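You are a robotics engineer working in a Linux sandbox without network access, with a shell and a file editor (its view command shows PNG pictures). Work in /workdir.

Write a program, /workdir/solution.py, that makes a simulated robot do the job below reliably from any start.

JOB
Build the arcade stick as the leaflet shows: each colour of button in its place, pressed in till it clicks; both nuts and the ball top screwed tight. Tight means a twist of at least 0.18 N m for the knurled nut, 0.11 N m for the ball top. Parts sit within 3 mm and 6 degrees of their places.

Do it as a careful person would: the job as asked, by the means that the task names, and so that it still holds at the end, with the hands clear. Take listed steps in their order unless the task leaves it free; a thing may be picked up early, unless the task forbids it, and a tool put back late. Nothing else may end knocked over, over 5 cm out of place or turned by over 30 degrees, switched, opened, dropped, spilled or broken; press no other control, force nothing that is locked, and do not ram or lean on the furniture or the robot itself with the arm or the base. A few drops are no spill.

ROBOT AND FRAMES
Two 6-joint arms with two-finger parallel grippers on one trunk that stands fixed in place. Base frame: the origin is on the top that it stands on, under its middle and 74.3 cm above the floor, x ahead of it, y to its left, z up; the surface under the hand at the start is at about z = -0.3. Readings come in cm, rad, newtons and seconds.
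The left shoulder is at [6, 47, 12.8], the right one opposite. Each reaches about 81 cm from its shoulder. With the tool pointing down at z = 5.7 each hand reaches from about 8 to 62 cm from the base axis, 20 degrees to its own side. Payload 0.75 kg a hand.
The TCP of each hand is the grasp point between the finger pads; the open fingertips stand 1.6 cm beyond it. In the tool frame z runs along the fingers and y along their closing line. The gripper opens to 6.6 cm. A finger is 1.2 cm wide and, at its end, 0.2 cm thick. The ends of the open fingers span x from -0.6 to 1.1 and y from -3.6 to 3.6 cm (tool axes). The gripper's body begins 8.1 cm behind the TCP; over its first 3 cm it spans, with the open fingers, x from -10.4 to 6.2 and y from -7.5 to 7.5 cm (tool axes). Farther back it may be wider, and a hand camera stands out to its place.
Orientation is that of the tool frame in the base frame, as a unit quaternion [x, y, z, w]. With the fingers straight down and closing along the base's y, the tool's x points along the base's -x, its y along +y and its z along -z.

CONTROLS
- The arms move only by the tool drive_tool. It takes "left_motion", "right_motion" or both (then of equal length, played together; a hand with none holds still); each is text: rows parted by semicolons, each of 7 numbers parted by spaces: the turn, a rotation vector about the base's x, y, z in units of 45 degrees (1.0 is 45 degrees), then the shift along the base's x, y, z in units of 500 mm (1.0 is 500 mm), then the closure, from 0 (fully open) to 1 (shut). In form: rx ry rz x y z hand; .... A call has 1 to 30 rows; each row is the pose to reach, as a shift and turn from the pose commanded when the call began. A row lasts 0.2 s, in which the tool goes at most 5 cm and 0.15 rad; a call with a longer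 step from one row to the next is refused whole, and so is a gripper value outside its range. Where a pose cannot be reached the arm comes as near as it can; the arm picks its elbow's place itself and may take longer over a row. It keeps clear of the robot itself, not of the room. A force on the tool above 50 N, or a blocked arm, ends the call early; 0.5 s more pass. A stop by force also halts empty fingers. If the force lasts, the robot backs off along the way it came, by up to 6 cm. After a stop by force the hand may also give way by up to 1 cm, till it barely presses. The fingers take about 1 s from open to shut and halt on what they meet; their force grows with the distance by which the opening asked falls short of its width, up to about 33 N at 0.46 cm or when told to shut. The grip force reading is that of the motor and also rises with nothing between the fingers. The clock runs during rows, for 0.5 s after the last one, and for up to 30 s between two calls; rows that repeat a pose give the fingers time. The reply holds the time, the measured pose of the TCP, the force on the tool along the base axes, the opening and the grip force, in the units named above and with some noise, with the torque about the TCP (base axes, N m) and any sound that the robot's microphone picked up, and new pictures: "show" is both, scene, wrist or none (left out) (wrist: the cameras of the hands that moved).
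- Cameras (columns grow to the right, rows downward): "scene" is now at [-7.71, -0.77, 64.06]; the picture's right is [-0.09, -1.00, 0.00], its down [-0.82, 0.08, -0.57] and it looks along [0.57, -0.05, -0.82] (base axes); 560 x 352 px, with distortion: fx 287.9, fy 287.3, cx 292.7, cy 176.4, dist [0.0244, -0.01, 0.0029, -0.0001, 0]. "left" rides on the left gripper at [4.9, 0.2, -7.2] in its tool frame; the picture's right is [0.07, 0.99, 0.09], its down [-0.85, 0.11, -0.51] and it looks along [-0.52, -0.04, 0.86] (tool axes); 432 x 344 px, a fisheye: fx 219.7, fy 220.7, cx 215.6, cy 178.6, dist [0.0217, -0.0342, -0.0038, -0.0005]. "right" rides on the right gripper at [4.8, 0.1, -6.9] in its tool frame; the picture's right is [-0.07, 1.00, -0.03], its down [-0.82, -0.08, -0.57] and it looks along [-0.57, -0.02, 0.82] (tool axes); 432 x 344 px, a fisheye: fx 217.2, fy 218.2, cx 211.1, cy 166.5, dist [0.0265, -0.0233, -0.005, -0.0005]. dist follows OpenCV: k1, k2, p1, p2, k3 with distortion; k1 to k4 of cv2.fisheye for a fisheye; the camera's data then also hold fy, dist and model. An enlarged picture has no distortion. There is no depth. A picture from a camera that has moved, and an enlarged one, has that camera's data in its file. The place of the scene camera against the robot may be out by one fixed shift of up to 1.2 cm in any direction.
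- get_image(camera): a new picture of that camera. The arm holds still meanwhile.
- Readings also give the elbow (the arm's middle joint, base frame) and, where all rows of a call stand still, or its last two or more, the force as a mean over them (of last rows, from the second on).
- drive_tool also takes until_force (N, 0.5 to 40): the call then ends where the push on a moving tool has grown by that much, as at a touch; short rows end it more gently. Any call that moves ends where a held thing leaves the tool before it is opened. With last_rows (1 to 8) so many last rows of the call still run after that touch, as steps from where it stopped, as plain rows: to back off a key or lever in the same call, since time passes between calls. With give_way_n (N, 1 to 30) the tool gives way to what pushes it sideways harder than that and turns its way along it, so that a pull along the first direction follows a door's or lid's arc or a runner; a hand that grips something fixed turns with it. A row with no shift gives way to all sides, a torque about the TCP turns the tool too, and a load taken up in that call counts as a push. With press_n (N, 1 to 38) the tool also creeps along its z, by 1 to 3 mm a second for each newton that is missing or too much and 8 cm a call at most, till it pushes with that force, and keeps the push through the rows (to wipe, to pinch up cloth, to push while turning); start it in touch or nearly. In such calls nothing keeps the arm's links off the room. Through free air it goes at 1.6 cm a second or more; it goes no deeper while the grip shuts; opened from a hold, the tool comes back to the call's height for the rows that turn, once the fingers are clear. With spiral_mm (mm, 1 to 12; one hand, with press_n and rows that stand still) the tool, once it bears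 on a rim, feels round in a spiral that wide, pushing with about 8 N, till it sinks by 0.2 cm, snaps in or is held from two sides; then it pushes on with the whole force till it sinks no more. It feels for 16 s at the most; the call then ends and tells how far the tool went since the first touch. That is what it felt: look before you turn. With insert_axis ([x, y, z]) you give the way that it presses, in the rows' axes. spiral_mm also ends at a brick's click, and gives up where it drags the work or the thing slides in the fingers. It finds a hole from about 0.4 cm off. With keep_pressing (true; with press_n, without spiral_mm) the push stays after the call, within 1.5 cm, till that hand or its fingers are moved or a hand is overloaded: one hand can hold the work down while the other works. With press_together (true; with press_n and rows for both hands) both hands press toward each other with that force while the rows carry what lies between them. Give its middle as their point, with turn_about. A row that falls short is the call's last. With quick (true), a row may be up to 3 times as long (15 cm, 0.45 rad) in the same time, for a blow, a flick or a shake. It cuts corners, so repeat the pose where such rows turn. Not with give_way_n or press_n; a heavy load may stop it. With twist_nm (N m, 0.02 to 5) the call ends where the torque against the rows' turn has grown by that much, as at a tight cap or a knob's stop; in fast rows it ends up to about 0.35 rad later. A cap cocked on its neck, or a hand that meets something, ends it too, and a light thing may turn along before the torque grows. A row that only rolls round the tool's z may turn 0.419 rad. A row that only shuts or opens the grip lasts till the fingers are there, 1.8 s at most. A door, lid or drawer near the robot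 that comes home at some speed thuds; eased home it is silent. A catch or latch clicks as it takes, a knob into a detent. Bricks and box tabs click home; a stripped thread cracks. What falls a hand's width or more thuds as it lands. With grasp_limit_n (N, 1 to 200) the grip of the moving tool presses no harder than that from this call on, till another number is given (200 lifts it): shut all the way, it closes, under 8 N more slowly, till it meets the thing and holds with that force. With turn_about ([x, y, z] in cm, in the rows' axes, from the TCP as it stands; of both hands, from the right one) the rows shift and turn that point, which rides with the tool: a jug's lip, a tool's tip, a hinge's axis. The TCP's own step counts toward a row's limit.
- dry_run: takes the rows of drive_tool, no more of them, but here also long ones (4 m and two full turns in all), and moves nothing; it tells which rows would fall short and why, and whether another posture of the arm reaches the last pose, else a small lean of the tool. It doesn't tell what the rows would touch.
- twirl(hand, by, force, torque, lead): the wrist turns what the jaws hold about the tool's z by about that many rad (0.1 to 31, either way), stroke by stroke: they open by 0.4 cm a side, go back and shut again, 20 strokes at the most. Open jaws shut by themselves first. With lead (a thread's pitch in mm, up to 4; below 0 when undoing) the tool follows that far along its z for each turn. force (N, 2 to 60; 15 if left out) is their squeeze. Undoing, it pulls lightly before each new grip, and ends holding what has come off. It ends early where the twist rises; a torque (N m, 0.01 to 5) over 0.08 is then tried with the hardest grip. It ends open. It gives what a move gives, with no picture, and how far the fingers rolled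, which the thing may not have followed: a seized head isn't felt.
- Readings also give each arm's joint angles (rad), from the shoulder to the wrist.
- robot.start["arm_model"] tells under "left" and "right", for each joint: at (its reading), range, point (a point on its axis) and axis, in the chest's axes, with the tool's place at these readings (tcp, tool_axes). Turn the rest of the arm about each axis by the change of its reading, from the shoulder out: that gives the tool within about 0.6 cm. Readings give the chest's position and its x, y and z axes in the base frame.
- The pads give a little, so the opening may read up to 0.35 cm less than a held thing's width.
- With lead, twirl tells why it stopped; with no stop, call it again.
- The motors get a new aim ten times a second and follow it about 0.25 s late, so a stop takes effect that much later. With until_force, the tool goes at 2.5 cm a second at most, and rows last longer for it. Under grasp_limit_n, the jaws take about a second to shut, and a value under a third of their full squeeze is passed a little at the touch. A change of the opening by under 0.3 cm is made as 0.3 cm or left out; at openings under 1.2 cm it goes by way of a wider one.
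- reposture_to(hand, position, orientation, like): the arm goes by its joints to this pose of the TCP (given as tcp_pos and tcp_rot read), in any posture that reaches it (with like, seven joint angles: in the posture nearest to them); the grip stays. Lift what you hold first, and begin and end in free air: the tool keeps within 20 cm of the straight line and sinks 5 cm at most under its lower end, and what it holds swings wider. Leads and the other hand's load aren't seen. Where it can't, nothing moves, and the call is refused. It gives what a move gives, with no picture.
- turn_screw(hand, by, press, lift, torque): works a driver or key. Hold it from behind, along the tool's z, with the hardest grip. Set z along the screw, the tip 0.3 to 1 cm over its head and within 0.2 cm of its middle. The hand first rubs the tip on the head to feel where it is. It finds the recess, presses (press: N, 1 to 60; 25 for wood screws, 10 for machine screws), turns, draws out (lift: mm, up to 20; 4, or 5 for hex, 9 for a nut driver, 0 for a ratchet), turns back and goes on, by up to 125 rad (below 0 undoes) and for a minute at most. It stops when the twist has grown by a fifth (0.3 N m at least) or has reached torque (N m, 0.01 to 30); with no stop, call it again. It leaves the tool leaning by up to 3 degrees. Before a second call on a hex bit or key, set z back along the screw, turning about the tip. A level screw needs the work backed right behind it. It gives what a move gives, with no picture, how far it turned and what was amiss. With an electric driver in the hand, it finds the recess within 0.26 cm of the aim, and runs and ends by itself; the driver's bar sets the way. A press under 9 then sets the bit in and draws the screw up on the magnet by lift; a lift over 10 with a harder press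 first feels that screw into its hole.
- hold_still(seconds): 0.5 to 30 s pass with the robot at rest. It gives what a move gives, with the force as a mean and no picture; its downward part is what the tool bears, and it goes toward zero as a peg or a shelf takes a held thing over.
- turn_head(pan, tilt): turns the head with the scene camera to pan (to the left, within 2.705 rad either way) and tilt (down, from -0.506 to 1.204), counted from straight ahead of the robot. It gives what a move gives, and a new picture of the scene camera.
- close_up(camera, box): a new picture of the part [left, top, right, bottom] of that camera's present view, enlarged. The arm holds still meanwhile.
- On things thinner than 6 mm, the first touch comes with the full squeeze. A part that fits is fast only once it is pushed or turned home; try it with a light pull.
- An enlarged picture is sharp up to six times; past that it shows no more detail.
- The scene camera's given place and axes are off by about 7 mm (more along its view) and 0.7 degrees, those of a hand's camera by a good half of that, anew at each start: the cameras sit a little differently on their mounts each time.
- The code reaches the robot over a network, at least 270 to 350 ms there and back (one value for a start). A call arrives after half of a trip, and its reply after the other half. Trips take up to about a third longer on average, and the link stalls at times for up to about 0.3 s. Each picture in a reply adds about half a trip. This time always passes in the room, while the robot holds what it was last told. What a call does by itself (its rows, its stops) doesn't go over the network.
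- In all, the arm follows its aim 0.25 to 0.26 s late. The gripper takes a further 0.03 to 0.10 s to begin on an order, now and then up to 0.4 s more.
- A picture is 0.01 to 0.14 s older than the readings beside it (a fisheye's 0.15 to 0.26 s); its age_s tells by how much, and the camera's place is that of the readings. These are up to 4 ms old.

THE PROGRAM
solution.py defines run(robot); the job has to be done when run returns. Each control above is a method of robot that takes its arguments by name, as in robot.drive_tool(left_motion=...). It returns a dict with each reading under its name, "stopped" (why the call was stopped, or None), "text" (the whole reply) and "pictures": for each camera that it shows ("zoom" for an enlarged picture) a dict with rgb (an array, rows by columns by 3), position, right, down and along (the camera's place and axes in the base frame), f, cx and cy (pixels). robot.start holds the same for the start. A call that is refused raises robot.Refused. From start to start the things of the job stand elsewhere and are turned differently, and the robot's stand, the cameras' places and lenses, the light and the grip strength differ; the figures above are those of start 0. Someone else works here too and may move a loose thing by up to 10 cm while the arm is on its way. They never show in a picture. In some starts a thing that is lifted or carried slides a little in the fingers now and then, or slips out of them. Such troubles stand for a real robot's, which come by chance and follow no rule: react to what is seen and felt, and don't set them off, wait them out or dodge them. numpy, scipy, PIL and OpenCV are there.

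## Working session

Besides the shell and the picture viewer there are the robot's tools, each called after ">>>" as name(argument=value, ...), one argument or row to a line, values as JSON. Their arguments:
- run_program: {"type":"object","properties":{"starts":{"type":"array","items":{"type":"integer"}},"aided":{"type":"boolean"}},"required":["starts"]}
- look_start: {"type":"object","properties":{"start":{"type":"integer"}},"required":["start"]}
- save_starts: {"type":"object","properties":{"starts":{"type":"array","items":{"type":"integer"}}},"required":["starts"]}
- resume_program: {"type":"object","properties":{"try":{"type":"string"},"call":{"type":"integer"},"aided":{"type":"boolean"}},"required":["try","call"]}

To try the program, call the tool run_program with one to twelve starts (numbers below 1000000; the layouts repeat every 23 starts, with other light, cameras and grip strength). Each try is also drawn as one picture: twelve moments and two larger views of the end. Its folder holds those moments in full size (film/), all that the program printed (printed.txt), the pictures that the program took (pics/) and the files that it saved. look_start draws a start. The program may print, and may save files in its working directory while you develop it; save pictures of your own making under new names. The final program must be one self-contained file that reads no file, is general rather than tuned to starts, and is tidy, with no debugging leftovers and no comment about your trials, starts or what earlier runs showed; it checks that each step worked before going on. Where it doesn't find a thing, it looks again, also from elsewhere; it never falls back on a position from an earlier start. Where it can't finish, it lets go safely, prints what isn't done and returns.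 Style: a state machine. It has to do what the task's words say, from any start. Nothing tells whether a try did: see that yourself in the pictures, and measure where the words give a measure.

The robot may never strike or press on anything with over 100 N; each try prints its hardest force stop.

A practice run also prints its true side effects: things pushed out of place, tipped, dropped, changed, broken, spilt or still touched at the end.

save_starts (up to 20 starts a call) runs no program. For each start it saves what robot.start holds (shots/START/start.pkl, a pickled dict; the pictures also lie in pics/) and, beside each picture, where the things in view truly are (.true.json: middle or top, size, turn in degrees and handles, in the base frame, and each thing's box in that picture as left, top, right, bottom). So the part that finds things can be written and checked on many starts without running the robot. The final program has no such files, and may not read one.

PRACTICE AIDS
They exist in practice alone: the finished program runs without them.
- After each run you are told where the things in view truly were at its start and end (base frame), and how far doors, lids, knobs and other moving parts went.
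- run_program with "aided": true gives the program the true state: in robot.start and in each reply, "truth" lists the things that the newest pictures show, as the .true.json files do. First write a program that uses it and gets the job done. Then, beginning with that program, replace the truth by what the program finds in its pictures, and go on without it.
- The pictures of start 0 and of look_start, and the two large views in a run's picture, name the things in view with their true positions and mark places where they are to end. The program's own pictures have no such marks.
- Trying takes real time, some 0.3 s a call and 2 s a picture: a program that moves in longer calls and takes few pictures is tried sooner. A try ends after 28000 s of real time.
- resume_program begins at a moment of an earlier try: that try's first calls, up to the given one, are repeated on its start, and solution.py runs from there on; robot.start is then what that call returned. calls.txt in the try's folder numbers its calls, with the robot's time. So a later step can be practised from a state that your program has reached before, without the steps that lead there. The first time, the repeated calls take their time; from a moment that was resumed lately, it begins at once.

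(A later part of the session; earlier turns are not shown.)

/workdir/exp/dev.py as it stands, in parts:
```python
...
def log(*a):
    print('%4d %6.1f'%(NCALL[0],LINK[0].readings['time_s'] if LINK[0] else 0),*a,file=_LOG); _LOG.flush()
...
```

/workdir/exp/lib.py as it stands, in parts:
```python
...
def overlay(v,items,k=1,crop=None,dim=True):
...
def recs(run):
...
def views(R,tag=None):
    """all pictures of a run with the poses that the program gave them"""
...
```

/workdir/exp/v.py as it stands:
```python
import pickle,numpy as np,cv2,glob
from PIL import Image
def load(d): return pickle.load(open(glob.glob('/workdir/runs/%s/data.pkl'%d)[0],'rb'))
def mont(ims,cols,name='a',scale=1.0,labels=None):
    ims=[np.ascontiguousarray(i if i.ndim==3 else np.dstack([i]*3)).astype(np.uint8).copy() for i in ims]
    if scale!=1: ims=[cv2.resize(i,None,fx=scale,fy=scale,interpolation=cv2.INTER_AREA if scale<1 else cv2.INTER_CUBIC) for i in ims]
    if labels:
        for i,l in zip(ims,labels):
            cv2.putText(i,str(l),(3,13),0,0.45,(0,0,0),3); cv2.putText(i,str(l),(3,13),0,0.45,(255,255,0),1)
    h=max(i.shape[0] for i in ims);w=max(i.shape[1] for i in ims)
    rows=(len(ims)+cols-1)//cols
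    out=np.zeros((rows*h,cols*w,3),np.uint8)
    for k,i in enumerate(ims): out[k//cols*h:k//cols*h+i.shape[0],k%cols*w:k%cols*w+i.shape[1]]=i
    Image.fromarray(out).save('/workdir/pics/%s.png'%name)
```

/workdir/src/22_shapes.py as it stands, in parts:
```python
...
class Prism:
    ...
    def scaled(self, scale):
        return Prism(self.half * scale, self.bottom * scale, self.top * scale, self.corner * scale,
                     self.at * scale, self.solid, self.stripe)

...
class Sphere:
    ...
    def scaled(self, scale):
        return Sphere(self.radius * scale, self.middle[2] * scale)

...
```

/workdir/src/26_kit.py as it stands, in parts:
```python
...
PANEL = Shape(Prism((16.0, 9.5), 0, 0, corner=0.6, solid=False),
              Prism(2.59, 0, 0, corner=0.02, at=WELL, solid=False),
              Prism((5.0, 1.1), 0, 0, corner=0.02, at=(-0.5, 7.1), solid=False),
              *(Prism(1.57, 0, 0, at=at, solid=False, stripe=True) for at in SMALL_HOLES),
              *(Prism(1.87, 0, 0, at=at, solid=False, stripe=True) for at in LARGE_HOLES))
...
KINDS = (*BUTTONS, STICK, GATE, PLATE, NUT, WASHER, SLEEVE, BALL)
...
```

>>> run_program(
  starts=[3,6,12,13],
  aided=true,
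)

```text
start 3: the program ran to its end; ended at 699 s after 277 calls; force stops 0; side effects: as plate is still touched; picture: runs/015_start3/film.png
truly, at the start (base frame, cm): arcade stick case middle [40.0, 5.9, 3.2], turned -83.0 degrees; joystick unit middle [25.3, 5.3, 3.8], turned -1.0 degrees; square gate middle [16.8, 1.1, 0.0], turned -145.0 degrees; mounting plate middle [37.2, 41.9, 1.5], turned -73.0 degrees; dust washer middle [33.4, 32.8, 1.2], turned 111.0 degrees; shaft sleeve middle [24.6, 31.7, 1.2], turned 56.0 degrees; knurled nut middle [34.4, 53.4, 0.3], turned -112.0 degrees; knurled nut middle [53.0, 41.8, 0.3], turned 101.0 degrees; ball top middle [52.9, -19.3, 1.3], turned 149.0 degrees; large arcade button middle [24.5, -23.2, 1.1], turned 161.0 degrees; large arcade button middle [24.1, 24.0, 1.1], turned 177.0 degrees; large arcade button middle [37.9, -26.1, 1.1], turned 128.0 degrees; large arcade button middle [36.2, -17.8, 1.1], turned 55.0 degrees; large arcade button middle [28.2, -13.2, 1.1], turned -116.0 degrees; large arcade button middle [59.1, -19.3, 1.1], turned 161.0 degrees; large arcade button middle [9.1, -18.2, 1.1], turned 118.0 degrees
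truly, at the end (base frame, cm): arcade stick case middle [39.9, 5.5, 3.2], turned -84.0 degrees; joystick unit middle [37.9, 15.5, 5.7], turned 6.0 degrees; square gate middle [38.0, 15.5, 4.4], turned -174.0 degrees; mounting plate middle [38.1, 15.6, 5.2], turned -84.0 degrees; dust washer middle [33.4, 32.8, 1.2], turned 111.0 degrees; shaft sleeve middle [24.6, 31.7, 1.2], turned 56.0 degrees; knurled nut middle [34.4, 53.4, 0.3], turned -112.0 degrees; knurled nut middle [43.2, 16.1, 6.7], turned -80.0 degrees; ball top middle [52.9, -19.3, 1.3], turned 149.0 degrees; large arcade button middle [40.5, 7.4, 4.4], turned 169.0 degrees; large arcade button middle [24.1, 24.0, 1.1], turned 177.0 degrees; large arcade button middle [37.9, -26.1, 1.1], turned 128.0 degrees; large arcade button middle [36.2, -17.8, 1.1], turned 55.0 degrees; large arcade button middle [28.2, -13.2, 1.1], turned -116.0 degrees; large arcade button middle [59.1, -19.3, 1.1], turned 161.0 degrees; large arcade button middle [9.1, -18.2, 1.1], turned 118.0 degrees
INSERT: the square gate cannot be centred
SCREW: the hand cannot be raised
RECOVER: the hand cannot be raised
RECOVER: the hand cannot be raised
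RECOVER: the hand cannot be raised
RECOVER: the hand cannot be raised
RECOVER: the hand cannot be raised
RECOVER: the hand cannot be raised
The hands stay where they are: the hand cannot be raised
Not done: knurled nut, knurled nut, dust washer, shaft sleeve, ball top

start 6: the program ran to its end; ended at 569 s after 272 calls; force stops 0; side effects: none; picture: runs/015_start6/film.png
truly, at the start (base frame, cm): arcade stick case middle [30.5, -1.2, 2.9], turned -85.0 degrees; joystick unit middle [7.8, 29.6, 3.5], turned 154.0 degrees; square gate middle [18.1, 25.7, -0.2], turned 9.0 degrees; mounting plate middle [34.7, 28.8, 1.3], turned -103.0 degrees; dust washer middle [30.9, 20.9, 1.0], turned 110.0 degrees; shaft sleeve middle [11.2, 15.5, 0.9], turned -84.0 degrees; knurled nut middle [15.9, 37.9, 0.1], turned -149.0 degrees; knurled nut middle [5.1, 16.0, 0.1], turned 65.0 degrees; ball top middle [19.5, -33.7, 1.0], turned -126.0 degrees; large arcade button middle [45.2, -25.2, 0.9], turned -119.0 degrees; large arcade button middle [12.1, -15.5, 0.9], turned -65.0 degrees; large arcade button middle [30.4, -37.9, 0.9], turned -75.0 degrees; large arcade button middle [32.1, -25.8, 0.9], turned -58.0 degrees; large arcade button middle [16.2, -24.4, 0.9], turned 26.0 degrees; large arcade button middle [46.7, -14.6, 0.9], turned 133.0 degrees; large arcade button middle [39.6, -45.2, 0.9], turned 164.0 degrees
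truly, at the end (base frame, cm): arcade stick case middle [30.5, -1.2, 2.9], turned -85.0 degrees; joystick unit middle [28.9, 8.6, 5.3], turned -176.0 degrees; square gate middle [28.9, 8.7, 4.1], turned 5.0 degrees; mounting plate middle [28.8, 8.6, 4.8], turned -85.0 degrees; dust washer middle [30.9, 20.9, 1.0], turned 110.0 degrees; shaft sleeve middle [11.2, 15.5, 0.9], turned -84.0 degrees; knurled nut middle [15.9, 37.9, 0.1], turned -149.0 degrees; knurled nut middle [31.2, 10.7, 6.3], turned -95.0 degrees; ball top middle [19.5, -33.7, 1.0], turned -126.0 degrees; large arcade button middle [45.2, -25.2, 0.9], turned -119.0 degrees; large arcade button middle [30.4, -37.9, 0.9], turned -75.0 degrees; large arcade button middle [32.1, -25.8, 0.9], turned -58.0 degrees; large arcade button middle [16.2, -24.4, 0.9], turned 26.0 degrees; large arcade button middle [46.7, -14.6, 0.9], turned 133.0 degrees; large arcade button middle [39.6, -45.2, 0.9], turned 164.0 degrees; large arcade button middle [31.1, 0.6, 4.1], turned 94.0 degrees
GRASP: something is in the hand's way
GRASP: something is in the hand's way
GRASP: something is in the hand's way
GRASP: something is in the hand's way
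GRASP: something is in the hand's way
GRASP: something is in the hand's way
GRASP: something is in the hand's way
Not done: knurled nut, dust washer, shaft sleeve, ball top

start 12: the program ran to its end; ended at 675 s after 241 calls; force stops 0; side effects: the hand isn't clear of as plate; picture: runs/015_start12/film.png
truly, at the start (base frame, cm): arcade stick case middle [34.3, 8.6, 3.2], turned -77.0 degrees; joystick unit middle [7.0, 20.1, 3.8], turned -104.0 degrees; square gate middle [48.7, 25.1, 0.2], turned -168.0 degrees; mounting plate middle [33.2, 38.4, 1.6], turned -82.0 degrees; dust washer middle [30.5, 30.0, 1.3], turned -82.0 degrees; shaft sleeve middle [58.0, 34.8, 1.2], turned -105.0 degrees; knurled nut middle [36.5, 48.0, 0.5], turned -38.0 degrees; knurled nut middle [16.9, 31.8, 0.5], turned -170.0 degrees; ball top middle [31.1, 54.5, 1.4], turned -33.0 degrees; large arcade button middle [55.1, -14.8, 1.2], turned -17.0 degrees; large arcade button middle [31.1, -28.1, 1.2], turned -129.0 degrees; large arcade button middle [46.4, -27.9, 1.2], turned -83.0 degrees; large arcade button middle [28.6, -14.8, 1.2], turned 77.0 degrees; large arcade button middle [51.3, -5.5, 1.2], turned 16.0 degrees; large arcade button middle [22.0, -33.6, 1.2], turned -161.0 degrees; large arcade button middle [48.5, -18.1, 1.2], turned 68.0 degrees
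truly, at the end (base frame, cm): arcade stick case middle [34.2, 8.7, 3.2], turned -77.0 degrees; joystick unit middle [31.2, 17.8, 5.5], turned -77.0 degrees; square gate middle [31.3, 17.8, 4.4], turned 103.0 degrees; mounting plate middle [31.3, 17.9, 5.0], turned -77.0 degrees; dust washer middle [30.5, 30.0, 1.3], turned -82.0 degrees; shaft sleeve middle [58.0, 34.8, 1.2], turned -105.0 degrees; knurled nut middle [36.1, 19.0, 6.3], turned -164.0 degrees; knurled nut middle [16.9, 31.8, 0.5], turned -170.0 degrees; ball top middle [31.1, 54.5, 1.4], turned -33.0 degrees; large arcade button middle [55.1, -14.8, 1.2], turned -17.0 degrees; large arcade button middle [31.1, -28.1, 1.2], turned -129.0 degrees; large arcade button middle [46.4, -27.9, 1.2], turned -83.0 degrees; large arcade button middle [28.6, -14.8, 1.2], turned 77.0 degrees; large arcade button middle [51.3, -5.5, 1.2], turned 16.0 degrees; large arcade button middle [22.0, -33.6, 1.2], turned -161.0 degrees; large arcade button middle [48.5, -18.1, 1.2], turned 68.0 degrees
SCREW: the hand cannot be raised
RECOVER: the hand cannot be raised
RECOVER: the hand cannot be raised
RECOVER: the hand cannot be raised
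RECOVER: the hand cannot be raised
RECOVER: the hand cannot be raised
RECOVER: the hand cannot be raised
The hands stay where they are: the hand cannot be raised
Not done: knurled nut, knurled nut, dust washer, shaft sleeve, ball top

start 13: the program ran to its end; ended at 481 s after 222 calls; force stops 0; side effects: as gate is still touched; picture: runs/015_start13/film.png
truly, at the start (base frame, cm): arcade stick case middle [34.3, 9.4, 3.0], turned -101.0 degrees; joystick unit middle [13.1, 14.9, 3.7], turned 25.0 degrees; square gate middle [32.8, 53.7, -0.2], turned 151.0 degrees; mounting plate middle [42.9, 39.5, 1.3], turned -101.0 degrees; dust washer middle [37.2, 31.8, 1.0], turned -101.0 degrees; shaft sleeve middle [41.8, 47.9, 0.9], turned 103.0 degrees; knurled nut middle [14.8, 27.8, 0.1], turned 175.0 degrees; knurled nut middle [31.3, 43.0, 0.1], turned 110.0 degrees; ball top middle [24.5, 52.3, 1.0], turned -178.0 degrees; large arcade button middle [25.8, -19.3, 0.9], turned 153.0 degrees; large arcade button middle [32.5, -20.2, 0.9], turned 26.0 degrees; large arcade button middle [7.4, -14.7, 0.9], turned 36.0 degrees; large arcade button middle [15.0, 5.2, 0.9], turned 52.0 degrees; large arcade button middle [14.3, -1.9, 0.9], turned -78.0 degrees; large arcade button middle [25.1, -11.1, 0.9], turned -85.0 degrees; large arcade button middle [46.7, -16.3, 0.9], turned 100.0 degrees
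truly, at the end (base frame, cm): arcade stick case middle [34.3, 9.4, 3.0], turned -101.0 degrees; joystick unit middle [33.4, 20.2, 5.4], turned 79.0 degrees; square gate middle [28.5, 59.0, 25.8], turned 179.0 degrees; mounting plate middle [42.9, 39.5, 1.3], turned -101.0 degrees; dust washer middle [37.2, 31.8, 1.0], turned -101.0 degrees; shaft sleeve middle [41.8, 47.9, 0.9], turned 103.0 degrees; knurled nut middle [14.8, 27.8, 0.1], turned 175.0 degrees; knurled nut middle [31.3, 43.0, 0.1], turned 110.0 degrees; ball top middle [24.5, 52.3, 1.0], turned -178.0 degrees; large arcade button middle [35.4, 11.1, 4.3], turned 164.0 degrees; large arcade button middle [32.5, -20.2, 0.9], turned 26.0 degrees; large arcade button middle [15.0, 5.2, 0.9], turned 52.0 degrees; large arcade button middle [25.1, -11.1, 0.9], turned -85.0 degrees; large arcade button middle [46.7, -16.3, 0.9], turned 100.0 degrees; large arcade button middle [42.4, -35.1, 0.9], turned 26.0 degrees; small arcade button middle [39.9, 0.5, 4.3], turned -157.0 degrees
INSERT: something is in the hand's way
INSERT: something is in the hand's way
INSERT: something is in the hand's way
INSERT: something is in the hand's way
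INSERT: something is in the hand's way
INSERT: something is in the hand's way
INSERT: something is in the hand's way
Not done: square gate, mounting plate, knurled nut, knurled nut, dust washer, shaft sleeve, ball top
```

```bash
cd /workdir && sed -E 's/^ *([0-9]+) +[0-9.]+ +/\1 /' runs/015_start12/log.txt | grep -v "settle\|recover" | cut -c1-400 | awk 'NR>2' | sed 's/ F \[.*//' | head -130
```

```text
96 STEP orange small button right cost 2.1 lean 0.26  r 36 62
98 hover 0.71 [1.5 0.4 -0.1 0.4 0.2 -0.0]
103 held 0.66 [2.1 0.2 -0.8 -0.3 -1.3 0.0] open 2.52/2.69
105 held 0.52 [-1.1 -0.0 0.9 0.1 -0.9 -0.0] open 2.52/2.69
105 case 0.96 441 [-0.3 0.4 -0.0 0.1 0.1 -0.1]
105 sight miss [1.6 3.0 0.0] z -0.20 
109 held 0.54 [0.5 -0.1 -0.7 -0.6 0.9 -0.0] open 2.52/2.69
109 case 0.97 494 [-0.3 -0.0 0.1 0.0 -0.1 0.0]
109 sight miss [-0.0 -1.7 0.0] z 0.47 
110 sink 12 sway 0.0 miss [1.3 0.9 0.0] z -0.26
111 sink 12 sway 0.0 miss [-0.6 -0.8 0.0] z -0.72
112 release miss [-0.6 -1.0 0.0] z -0.99
117 case 0.98 552 [-0.1 -0.1 0.2 -0.0 -0.0 0.0]
117 CHECK 0.24 panel z 4.87 
121 >> drive_tool ['heard: snap']
121 push 12.0 [11.1 13.4 23.2] [-0.3 -0.7 -1.0] CLICK
122 STEP green large button left cost 0.8 lean 0.08  r 60 47
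126 hover 0.70 [0.5 -0.8 2.4 0.1 -0.6 -0.0]
135 held 0.67 [1.5 0.8 -1.1 0.2 -1.7 -0.0] open 3.12/3.27
137 held 0.71 [-2.8 0.5 -2.0 1.2 3.3 -0.0] open 3.12/3.27
137 case 0.99 347 [0.8 -0.6 -0.8 -0.1 -0.0 0.0]
137 sight miss [2.8 -5.6 0.0] z 0.96 
140 held 0.74 [2.2 -0.3 -0.9 -0.4 -3.1 0.0] open 3.12/3.27
140 case 0.99 351 [-0.0 0.2 0.2 0.0 -0.0 0.0]
140 sight miss [-1.1 1.8 0.0] z 0.20 
141 sink 12 sway 0.0 miss [0.6 -0.5 0.0] z -0.28
142 sink 12 sway 0.0 miss [0.2 0.4 0.0] z -0.67
143 release miss [-0.6 0.5 0.0] z -1.07
147 case 1.00 560 [-0.0 -0.3 -0.1 -0.0 -0.0 0.0]
147 CHECK 0.19 panel z 4.80 
152 >> drive_tool ['heard: snap']
152 push 12.0 [3.9 -4.7 21.4] [-0.2 0.4 -1.2] CLICK
153 STEP joystick unit left cost 0.1 lean 0.00  r 27 39
155 hover 0.72 [2.4 0.8 3.9 -0.1 -0.2 -0.3]
160 held 0.84 [2.0 0.5 -1.7 -0.2 -3.3 -2.3] open 0.76/0.87
162 held 0.70 [0.1 0.1 0.6 0.1 -0.7 -0.1] open 0.76/0.87
162 case 0.97 73 [0.3 -0.4 0.0 -0.0 0.0 -0.2]
162 sight miss [2.9 -1.0 -0.3] z 0.58 TRUE [-3.6 -0.2] z [5.1, 13.3] tilt 3
165 held 0.84 [-1.5 -0.2 -0.5 -0.1 3.5 0.1] open 0.76/0.87
165 case 0.97 72 [-0.1 0.0 -0.1 -0.0 -0.0 0.0]
165 sight miss [1.0 -1.9 0.1] z 0.21 TRUE [-0.5 -1.2] z [4.7, 13.0] tilt 4
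166 sink 12 sway 0.0 miss [-0.4 0.6 0.1] z 0.02
167 sink 12 sway 0.0 miss [0.3 -0.4 0.1] z -0.40
168 sink 12 sway 0.0 miss [0.2 0.3 0.1] z -0.74
169 release miss [0.7 -0.3 -0.0] z -3.21
173 case 0.98 674 [-0.1 0.4 0.4 -0.1 -0.0 0.1]
173 CHECK -0.31 panel z 4.83 TRUE [-1.4 -0.1] z [1.5, 9.5] tilt 0
173 STEP square gate left cost 0.1 lean 0.00  r 48 39
175 hover 1.00 [-1.4 0.8 0.9 -0.0 -0.0 -0.2]
180 held 1.00 [1.0 0.4 1.8 -0.2 -0.4 0.2] open 4.72/4.81
182 held 0.91 [0.1 0.2 0.4 0.7 0.1 0.1] open 4.72/4.81
182 case 0.99 533 [0.2 -0.1 -0.1 -0.0 -0.0 -0.0]
182 sight miss [0.7 0.3 0.3] z 6.44 TRUE [-0.4 -0.1] z [10.9, 11.9] tilt 2
188 held 0.96 [-0.5 -0.2 0.1 -0.1 0.1 -0.0] open 4.72/4.81
188 case 1.00 521 [-0.2 -0.4 -0.2 0.0 0.0 -0.1]
188 sight miss [-0.5 -0.4 -0.1] z 0.39 TRUE [0.5 -0.2] z [5.1, 6.0] tilt 1
189 sink 5 sway 0.0 miss [-0.7 0.0 -0.1] z 0.37
190 sink 5 sway 0.0 miss [-0.7 -0.2 -0.1] z 0.21
191 sink 5 sway 0.0 miss [-0.8 0.1 -0.1] z 0.11
192 sink 5 sway 0.0 miss [-0.3 -0.7 -0.1] z -0.06
193 sink 0 sway 0.0 miss [-0.1 0.9 -0.1] z -0.06
194 sink 0 sway 0.0 miss [-0.0 -0.4 -0.1] z -0.07
194 release miss [-0.0 -0.4 -0.1] z -0.07
198 case 1.00 657 [0.1 0.2 0.2 0.0 -0.0 0.1]
198 CHECK -0.01 panel z 4.83 TRUE [-0.4 -0.1] z [4.0, 4.7] tilt 0
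198 STEP mounting plate left cost 1.8 lean 0.00  r 29 39
200 hover 0.99 [-2.2 1.3 -1.9 0.3 0.2 -0.2]
205 held 0.82 [-0.5 0.4 0.1 -0.0 0.4 0.1] open 5.48/5.58
207 held 0.95 [0.1 0.0 0.3 -0.2 -0.2 -0.2] open 5.48/5.58
207 case 1.00 185 [-0.7 -0.4 -0.2 0.1 0.1 0.0]
207 sight miss [-1.2 -1.0 -0.1] z 5.51 TRUE [0.6 0.9] z [10.0, 10.7] tilt 1
210 held 0.95 [0.0 0.0 0.5 -0.0 0.1 0.1] open 5.48/5.58
210 case 0.99 135 [0.3 -0.2 0.2 -0.1 -0.1 -0.1]
210 sight miss [0.6 -0.6 -0.2] z 2.31 TRUE [-1.4 0.8] z [7.0, 7.5] tilt 0
211 sink 12 sway 0.0 miss [-0.6 1.3 0.1] z 1.92
212 sink 12 sway 0.0 miss [0.1 0.1 0.1] z 1.43
213 sink 12 sway 0.0 miss [-0.4 0.8 0.2] z 0.98
214 release miss [-0.5 0.7 0.2] z 0.38
218 case 0.99 271 [-0.3 0.4 -0.1 -0.0 0.0 0.0]
218 CHECK 0.01 panel z 4.82 TRUE [-0.4 -1.1] z [4.8, 5.3] tilt 0
218 STEP knurled nut left cost 2.8 lean 0.00  r 31 42
220 hover 0.84 [-0.1 1.1 -1.8 -0.0 -0.1 0.0]
225 held 0.81 [-0.2 0.2 1.8 -0.3 -1.2 -0.0] open 2.20/2.36
227 held 0.98 [-0.3 0.2 0.2 0.1 0.6 -0.0] open 2.20/2.36
227 case 1.00 97 [-0.1 -0.1 -0.3 -0.1 -0.0 -0.1]
227 sight miss [1.4 -1.5 0.0] z 2.53 TRUE [-2.4 1.9] z [7.2, 8.7] tilt 2
229 held 0.96 [0.2 -0.0 0.1 0.2 0.1 -0.0] open 2.20/2.36
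229 case 1.00 92 [0.3 -0.0 0.1 -0.0 0.0 -0.0]
229 sight miss [-0.4 0.2 0.0] z 2.21 TRUE [-0.4 -0.1] z [7.0, 8.4] tilt 1
230 sink 5 sway 0.0 miss [-0.6 -0.0 0.0] z 1.89
231 sink 5 sway 0.0 miss [-0.1 -0.4 0.0] z 1.69
232 >> twirl ['fingers rolled: 9.268', 'strokes: 6']
232 twirl {'by': 31, 'force': 20, 'torque': 0.27, 'lead': 1.0} [-0.6 -0.5 1.0 0.8 0.7 168.9] open 6.56 M [0.13 0.15 0.02]
233 >> twirl ['fingers rolled: 4.939', 'strokes: 4']
233 twirl {'by': 31, 'force': 20, 'torque': 0.27, 'lead': 1.0} [0.7 -2.7 12.1 0.9 0.9 -0.7] open 6.52 M [-0.01  0.17 -0.05]
234 >> twirl ['fingers rolled: 6.301', 'strokes: 4']
234 twirl {'by': 31, 'force': 20, 'torque': 0.27, 'lead': 1.0} [-2.8 2.0 -0.3 0.6 -0.5 21.3] open 6.56 M [-0.33 -0.11  0.15]
234 release miss [2.8 -2.4 0.0] z 0.37
235 SETBACK screw the hand cannot be raised
241 real time 844
```

```bash
cd /workdir && cat > exp/L.sh <<'EOF'
#!/bin/bash
# L.sh run from to [exclude]: compact log between call numbers
sed -E 's/^ *([0-9]+) +[0-9.]+ +/\1 /; s/-0\.0([] ])/0\1/g; s/([[ ])0\.0([] ])/\10\2/g' /workdir/runs/$1/log.txt | awk -v a=$2 -v b=$3 '$1>=a && $1<=b' | grep -Ev "${4:-XXXX}" | cut -c1-${W:-200}
EOF
chmod +x exp/L.sh; cd exp; python3 - <<'EOF'
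from lib import *
R=recs('015_start12')
for r in R:
    if r['kind']=='call' and r['control']=='twirl': print({k:v for k,v in r['st'].items() if not k.startswith('right')})
f=lambda v:' '.join('%5.1f'%x for x in v)
for r in R:
    if r['kind']=='move' and (100<=r['n']<=108 or 157<r['n']<164): print(r['n'],len(r['path']),f((r['got']-r['goal'])[:3,3]*10),'| err',f((r['q1']-r['path'][-1])[[1,2,4]]*1e3),'| s0',f(r['s0'][[1,2,4]]*1e3),'| s1',f(r['s1'][[1,2,4]]*1e3),'| last',f((r['path'][-1]-(r['path'][-6] if len(r['path'])>6 else r['q0']))[[1,2,4]]*1e3))
EOF
grep -h "twirl" ../runs/015_start[36]/log.txt | cut -c1-200
```

```text
{'time_s': 521.7, 'left_tcp_pos': [36.33, 19.12, 8.32], 'left_tcp_rot': [0.988, -0.151, -0.024, -0.01], 'left_ft_force': [4.9, -3.3, 1.1], 'left_moment': [0.13, 0.15, 0.02], 'left_gripper_width': 6.56, 'left_grip_force': 0.1, 'left_joint angles': [0.738, 0.297, 0.0, 1.667, 0.01, 1.227, -2.712], 'left_elbow': [16.69, 37.31, 39.69], 'left_mean force': [5.39, -4.83, 1.99]}
{'time_s': 593.9, 'left_tcp_pos': [36.47, 19.39, 7.11], 'left_tcp_rot': [0.989, -0.145, -0.014, -0.016], 'left_ft_force': [6.2, -2.5, 4.3], 'left_moment': [-0.01, 0.17, -0.05], 'left_gripper_width': 6.52, 'left_grip_force': 0.1, 'left_joint angles': [0.742, 0.305, 0.0, 1.696, -0.012, 1.18, -2.688], 'left_elbow': [16.8, 37.1, 39.59], 'left_mean force': [5.46, -2.7, 4.18]}
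{'time_s': 665.7, 'left_tcp_pos': [36.14, 19.31, 7.14], 'left_tcp_rot': [0.945, -0.326, -0.02, -0.019], 'left_ft_force': [-1.4, 3.7, 3.3], 'left_moment': [-0.33, -0.11, 0.15], 'left_gripper_width': 6.56, 'left_grip_force': 0.1, 'left_joint angles': [0.752, 0.305, 0.0, 1.696, -0.019, 1.19, -3.046], 'left_elbow': [16.69, 37.0, 39.6], 'left_mean force': [-0.24, 2.89, 2.28]}
100 6   0.0  -0.2   1.0 | err  -2.5  -1.4   5.1 | s0  15.8   6.0  -3.0 | s1  15.8   8.0  -3.0 | last  48.0  23.2 -71.4
102 7   2.2   0.7  -0.7 | err   4.6  -2.1  -5.9 | s0  15.8   8.0  -3.0 | s1 -15.8  -8.0   3.0 | last -45.8 -30.1  75.8
104 22  -0.5  -1.2 -13.4 | err  22.6  -2.0   3.0 | s0 -15.8  -8.0   3.0 | s1  22.8   8.0  -3.0 | last  41.1  23.1 -64.2
106 4   0.9   1.9   0.2 | err  12.5 -24.4   8.2 | s0  22.8   8.0  -3.0 | s1  22.8  -8.0   3.0 | last  10.3 -35.9  15.1
107 4  -0.6   0.1  -2.3 | err  -1.2   9.7  -6.9 | s0  22.8  -8.0   3.0 | s1 -22.8   8.0  -3.0 | last -12.5  24.4  -8.2
108 4  -0.4   1.4   1.9 | err   1.3  -8.3   2.5 | s0 -22.8   8.0  -3.0 | s1  21.5  -8.0   3.0 | last   1.2  -9.7   6.9
159 8   0.4  -2.1   0.5 | err  10.2 -11.7   7.5 | s0  13.5   8.0  -3.0 | s1 -13.5  -8.0   3.0 | last -32.5 -45.9  78.3
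161 20  -2.4   0.6  -5.6 | err   4.5  13.5  -9.9 | s0 -13.5  -8.0   3.0 | s1  16.7   8.0  -3.0 | last  26.3  71.3 -97.6
163 4   1.5  -0.5   0.4 | err   3.1  -5.8   1.7 | s0  16.7   8.0  -3.0 | s1  16.7  -8.0   1.3 | last  14.0 -11.7   2.2
 268  589.9   >> twirl ['fingers rolled: 2.67', 'strokes: 5']
 268  589.9     twirl {'by': 31, 'force': 20, 'torque': 0.27, 'lead': 1.0} [2.9 -3.3 8.4 -0.1 1.9 177.6] open 6.58 M [0.03 0.14 0.05]
 269  625.0   >> twirl ['fingers rolled: 0.052', 'strokes: 3', 'stopped: the arm has no room for the strokes']
 269  625.0     twirl {'by': 31, 'force': 20, 'torque': 0.27, 'lead': 1.0} [-2.3 -3.0 -1.9 0.6 -0.9 0.1] open 2.4 M [0.07 0.28 0.09]
 270  689.1   >> twirl ['fingers rolled: 0.035', 'strokes: 2']
 270  689.1     twirl {'by': 31, 'force': 20, 'torque': 0.27, 'lead': 1.0} [1.6 -0.8 4.3 0.4 -0.2 -0.0] open 6.6 M [ 0.07 -0.02 -0.01]
 231  487.3   >> twirl ['fingers rolled: 2.443', 'strokes: 2', 'stopped: the grip shut on nothing']
 231  487.3     twirl {'by': 31, 'force': 20, 'torque': 0.27, 'lead': 1.0} [0.2 5.8 -1.3 -0.5 -0.3 94.4] open 0.0 M [0.19 0.08 0.  ]
 232  489.6   >> twirl ['fingers rolled: 0.0', 'strokes: 0', 'stopped: the jaws are shut, and hold nothing']
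 232  489.6     twirl {'by': 31, 'force': 20, 'torque': 0.27, 'lead': 1.0} [0.0 0.0 0.0 0.0 0.0 0.0] open 0.0 M [ 0.2   0.06 -0.08]
 233  491.9   >> twirl ['fingers rolled: 0.0', 'strokes: 0', 'stopped: the jaws are shut, and hold nothing']
 233  491.9     twirl {'by': 31, 'force': 20, 'torque': 0.27, 'lead': 1.0} [0.0 0.0 0.0 0.0 0.0 0.0] open 0.0 M [ 0.21  0.07 -0.02]
```

```bash
cd /workdir && exp/L.sh 015_start6 217 245 recover | sed 's/ F \[.*//'; echo; exp/L.sh 015_start3 255 267 "settle|case" | sed 's/ F \[.*//'; echo; exp/L.sh 015_start13 0 200 "recover" | grep -A22 "STEP square"
```

```text
217 sink 0 sway 0 miss [1.3 0.6 0] z 1.73
218 sink 0 sway 0 miss [1.8 0.9 0] z 1.78
219 sink 0 sway 0 miss [0.9 0.2 0] z 1.76
220 sink 0 sway 0 miss [0.9 0.2 0] z 1.76
221 sink 0 sway 0 miss [0.9 0.2 0] z 1.76
222 sink 0 sway 0 miss [0.9 0.2 0] z 1.76
223 sink 0 sway 0 miss [0.9 0.2 0] z 1.76
224 sink 0 sway 0 miss [0.9 0.2 0] z 1.76
225 sink 0 sway 0 miss [0.9 0.2 0] z 1.76
226 sink 0 sway 0 miss [0.9 0.2 0] z 1.76
227 sink 0 sway 0 miss [0.9 0.2 0] z 1.76
228 sink 0 sway 0 miss [0.9 0.2 0] z 1.77
229 sink 0 sway 0 miss [0.9 0.2 0] z 1.77
230 sink 0 sway 0 miss [0.9 0.2 0] z 1.77
231 >> twirl ['fingers rolled: 2.443', 'strokes: 2', 'stopped: the grip shut on nothing']
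231 twirl {'by': 31, 'force': 20, 'torque': 0.27, 'lead': 1.0} [0.2 5.8 -1.3 -0.5 -0.3 94.4] open 0 M [0.19 0.08 0.  ]
232 >> twirl ['fingers rolled: 0.0', 'strokes: 0', 'stopped: the jaws are shut, and hold nothing']
232 twirl {'by': 31, 'force': 20, 'torque': 0.27, 'lead': 1.0} [0 0.0 0 0.0 0 0.0] open 0 M [ 0.2   0.06 -0.08]
233 >> twirl ['fingers rolled: 0.0', 'strokes: 0', 'stopped: the jaws are shut, and hold nothing']
233 twirl {'by': 31, 'force': 20, 'torque': 0.27, 'lead': 1.0} [0 0.0 0 0.0 0 0.0] open 0 M [ 0.21  0.07 -0.02]
233 release miss [-1.0 -2.8 0] z 1.91
238 case 0.99 246 [0.3 -0.7 0.3 0.3 -0.1 0]
238 CHECK None panel z 4.49 
238 STEP knurled nut left cost 4.1 lean 0.16  r 13 43
239 >> drive_tool ["left hand out of reach, approached as far as the arm can: row 17 (row 17: the arm would meet the robot's body; short by 1.9 cm and 0.017 rad)"]
240 hover 0.85 [2.9 4.2 3.4 -0.1 -0.1 0]
241 >> drive_tool ["left hand out of reach, approached as far as the arm can: row 5 (row 5: the arm would meet the robot's body; short by 0.7 cm and 0 rad)"]
241 SETBACK grasp something is in the hand's way
243 STEP knurled nut left cost 3.3 lean 0.00  r 14 43
244 >> drive_tool ["left hand out of reach, approached as far as the arm can: row 19 (row 19: the arm would meet the robot's body; short by 2.4 cm and 0 rad)"]
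245 hover 0.77 [0.3 0.5 -2.1 -0.1 0.1 0]

258 held 0.79 [-0.6 0.2 1.5 -0.6 -1.5 0] open 2.36/2.47
260 held 0.79 [-1.0 -0.2 1.1 0 2.1 0] open 2.36/2.47
260 sight miss [0.6 -1.2 0] z 2.87 TRUE [-1.9 2.0] z [7.9, 9.4] tilt 1
262 held 0.89 [-0.8 0.3 0.9 -0.4 3.8 0] open 2.36/2.47
262 sight miss [1.9 -0.3 0] z 2.28 TRUE [-2.2 1.1] z [7.2, 8.7] tilt 1
263 sink 5 sway 0 miss [-1.1 1.7 0] z 2.09
264 sink 5 sway 0 miss [-0.1 1.0 0] z 1.90
265 sink 5 sway 0 miss [0.1 0.9 0] z 1.77
266 sink 0 sway 0 miss [0.2 0.6 0] z 1.72
267 sink 0 sway 0 miss [0.1 0.5 0] z 1.72

169 STEP square gate left cost 0.1 lean 0.00  r 28 41
171 hover 1.00 [-0.2 -2.0 1.5 0 -0.4 -0.2]
172 settle 1 [0.4 -2.3 0.8]
176 settle 4 [0 0.9 -0.1]
179 held 0.99 [0.2 -0.3 0.1 0.2 0.2 0] open 5.13/5.21
181 held 0.98 [0.1 0.1 0.4 -0.3 -0.1 -0.1] open 5.13/5.21
181 case 1.00 208 [-0.1 0 0.2 0 0 0]
181 sight miss [-1.0 -2.0 0] z 5.53 TRUE [0.2 2.2] z [10.4, 11.4] tilt 1
182 settle 1 [1.0 -0.8 0.4]
183 SETBACK insert something is in the hand's way
187 held 0.96 [0.3 0.1 2.8 0.9 -6.8 0.1] open 5.13/5.21
187 case 1.00 228 [0.2 -0.2 0.1 0 0 0]
187 sight miss [1.3 0.4 -0.4] z 6.34 TRUE [-2.8 -0.8] z [11.0, 12.6] tilt 7
189 settle 2 [0.8 -0.8 -0.8]
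190 SETBACK insert something is in the hand's way
194 held 0.90 [0.1 0.2 2.2 0.2 -4.4 -0.1] open 5.13/5.21
194 case 1.00 252 [-0.1 -0.1 -0.3 0 0 0]
194 sight miss [0.5 -0.3 -0.2] z 6.10 TRUE [-1.9 0.2] z [10.9, 12.2] tilt 5
195 settle 1 [0.2 0.7 1.7]
196 SETBACK insert something is in the hand's way
200 held 0.99 [0.5 0 3.1 0.6 -6.5 0.1] open 5.13/5.21
200 case 1.00 252 [0 0.3 -0.1 0 0.0 0]
200 sight miss [-0.7 1.4 0.1] z 6.17 TRUE [-0.9 -1.8] z [10.9, 12.3] tilt 6
```

```bash
cd /workdir && cat > exp/P.py <<'EOF'
"""P.py run:n,n,... [run:n...] -> pics/a.png with fits drawn; env C=cols, K=scale, RAW=1"""
from lib import *
ims=[]
for arg in sys.argv[1:]:
    run,ns=arg.split(':'); R=recs(run); sc=[r['scale'] for r in R if r['kind'] in('cal','snap')]; sc=sc[0] if sc else 1; ns=[int(n) for n in ns.split(',')]
    V=views([r for r in R if r['n'] in ns or r['kind']=='cal'])
    for v in V:
        it=[((PANEL if r['name']=='case' else [k for k in KINDS if k.name==r['name']][0].shape).scaled(sc),r['frame']) for r in R if r['kind']=='fit' and r['n']==v.n]
        im=overlay(v,[] if os.environ.get('RAW') else it,k=float(os.environ.get('K',1)),dim=False); cv2.putText(im,'%s:%d'%(run[4:],v.n),(4,14),0,.45,(255,255,0),1); ims.append(im)
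mont(ims,int(os.environ.get('C',3)),'a')
EOF
cd exp; grep -n "case \|hover" ../runs/015_start6/log.txt | tail -14 | awk '{printf "%s ",$2}'; echo; grep  "case \|hover" ../runs/015_start13/log.txt | tail -12 | awk '{printf "%s ",$1}'
```

```text
189 193 200 202 209 212 238 240 245 250 255 260 265 270 
144 152 154 169 171 181 187 194 200 206 212 219 
```

```bash
cd /workdir/exp && python3 P.py 015_start13:181,187,194 015_start6:209,212,238; python3 - <<'EOF'
import os; os.environ['KEEP']='1'
from lib import *
R=recs('015_start13'); f=lambda v:' '.join('%5.1f'%x for x in v)
for r in R:
    if r['kind']=='move' and r['n'] in(183,190,196): print(r['n'],f((r['got']-r['goal'])[:3,3]*10))
EOF
cd ..; exp/L.sh 015_start6 200 216 "case" | sed 's/ F \[.*//'
```

```text
183   3.0  -0.5  14.2
190   0.3  -0.7  15.3
196   2.0  -2.0  14.3
200 CHECK 0.01 panel z 4.48 TRUE [-0.2 -0.3] z [4.6, 5.1] tilt 0
200 STEP knurled nut left cost 2.7 lean 0.00  r 31 47
202 hover 0.92 [1.3 4.0 0.4 0.1 -0.4 0]
203 settle 1 [0 0.5 -0.8]
204 settle 1 [-0.4 1.3 0.3]
207 held 0.84 [1.1 0.4 -1.9 0.1 -0.4 0] open 2.34/2.45
209 held 0.96 [-0.2 0.2 0.8 0.1 -0.4 0] open 2.34/2.45
209 sight miss [1.9 0 0.0] z 2.24 TRUE [-2.0 -0.4] z [6.9, 8.4] tilt 1
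211 settle 2 [0.1 0.5 0.5]
212 held 0.96 [-0.1 -0.1 0 0.0 0.2 0] open 2.34/2.45
212 sight miss [0.1 -0.5 0] z 2.22 TRUE [-1.0 -0.4] z [6.9, 8.3] tilt 1
213 sink 5 sway 0 miss [0.5 0.6 0] z 1.93
214 sink 5 sway 0 miss [0.2 0.5 0] z 1.88
215 sink 5 sway 0 miss [0.2 0.4 0] z 1.88
216 sink 5 sway 0 miss [0.4 0.7 0] z 1.75
```

View /workdir/pics/a.png

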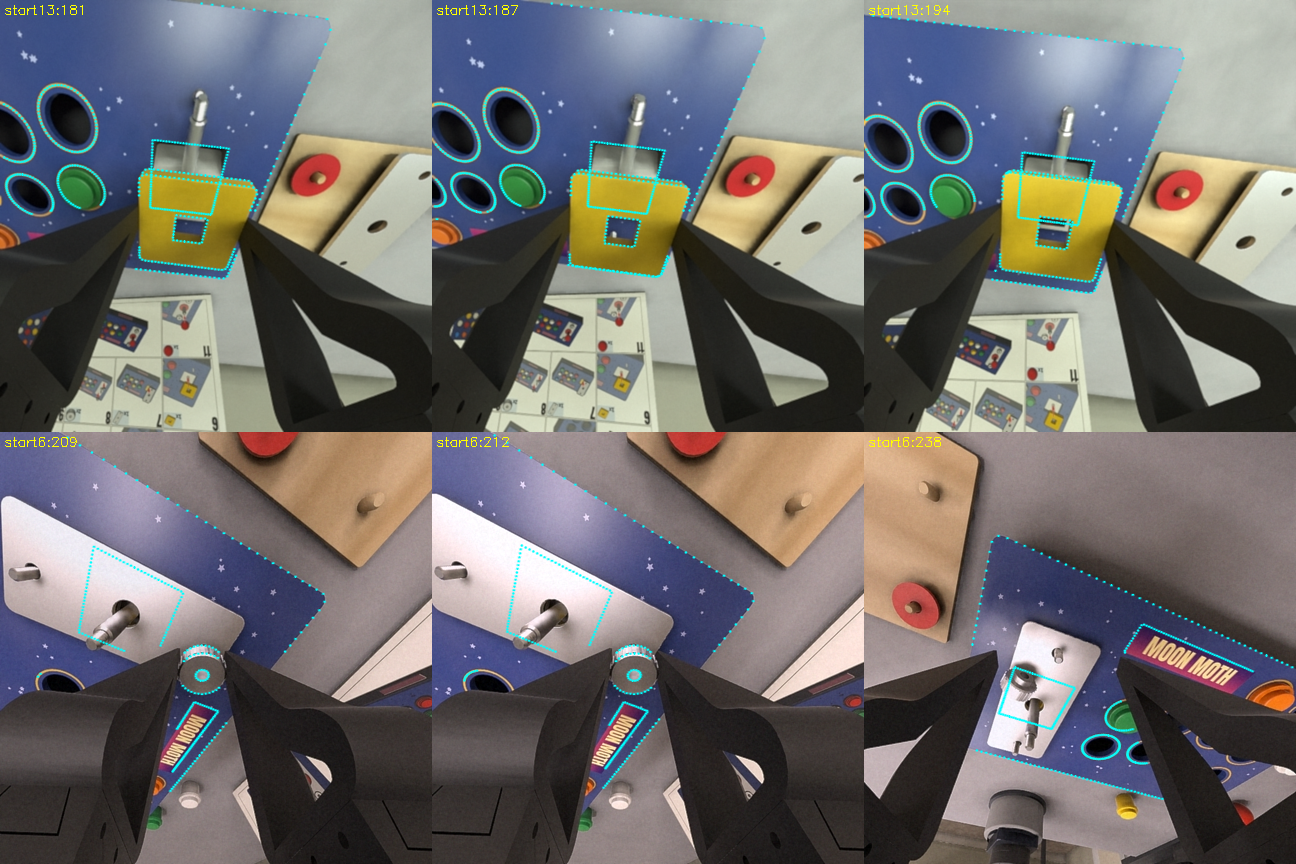

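```bash
cd /workdir/exp && python3 - <<'EOF'
from lib import *
R=recs('015_start13'); V={v.n:v for v in views([r for r in R if r['n'] in(169,181)])}
R=recs('015_start6'); W={v.n:v for v in views([r for r in R if r['n'] in(238,212,200)])}
def c(v,x,y,r): return cv2.resize(v.rgb[y-r:y+r,x-r:x+r].astype('u1'),(400,400),interpolation=cv2.INTER_CUBIC)
mont([c(V[169],216,216,130),c(V[181],200,150,90),c(W[238],170,250,70)],3,'a')
EOF
```

```text
(no output)
```

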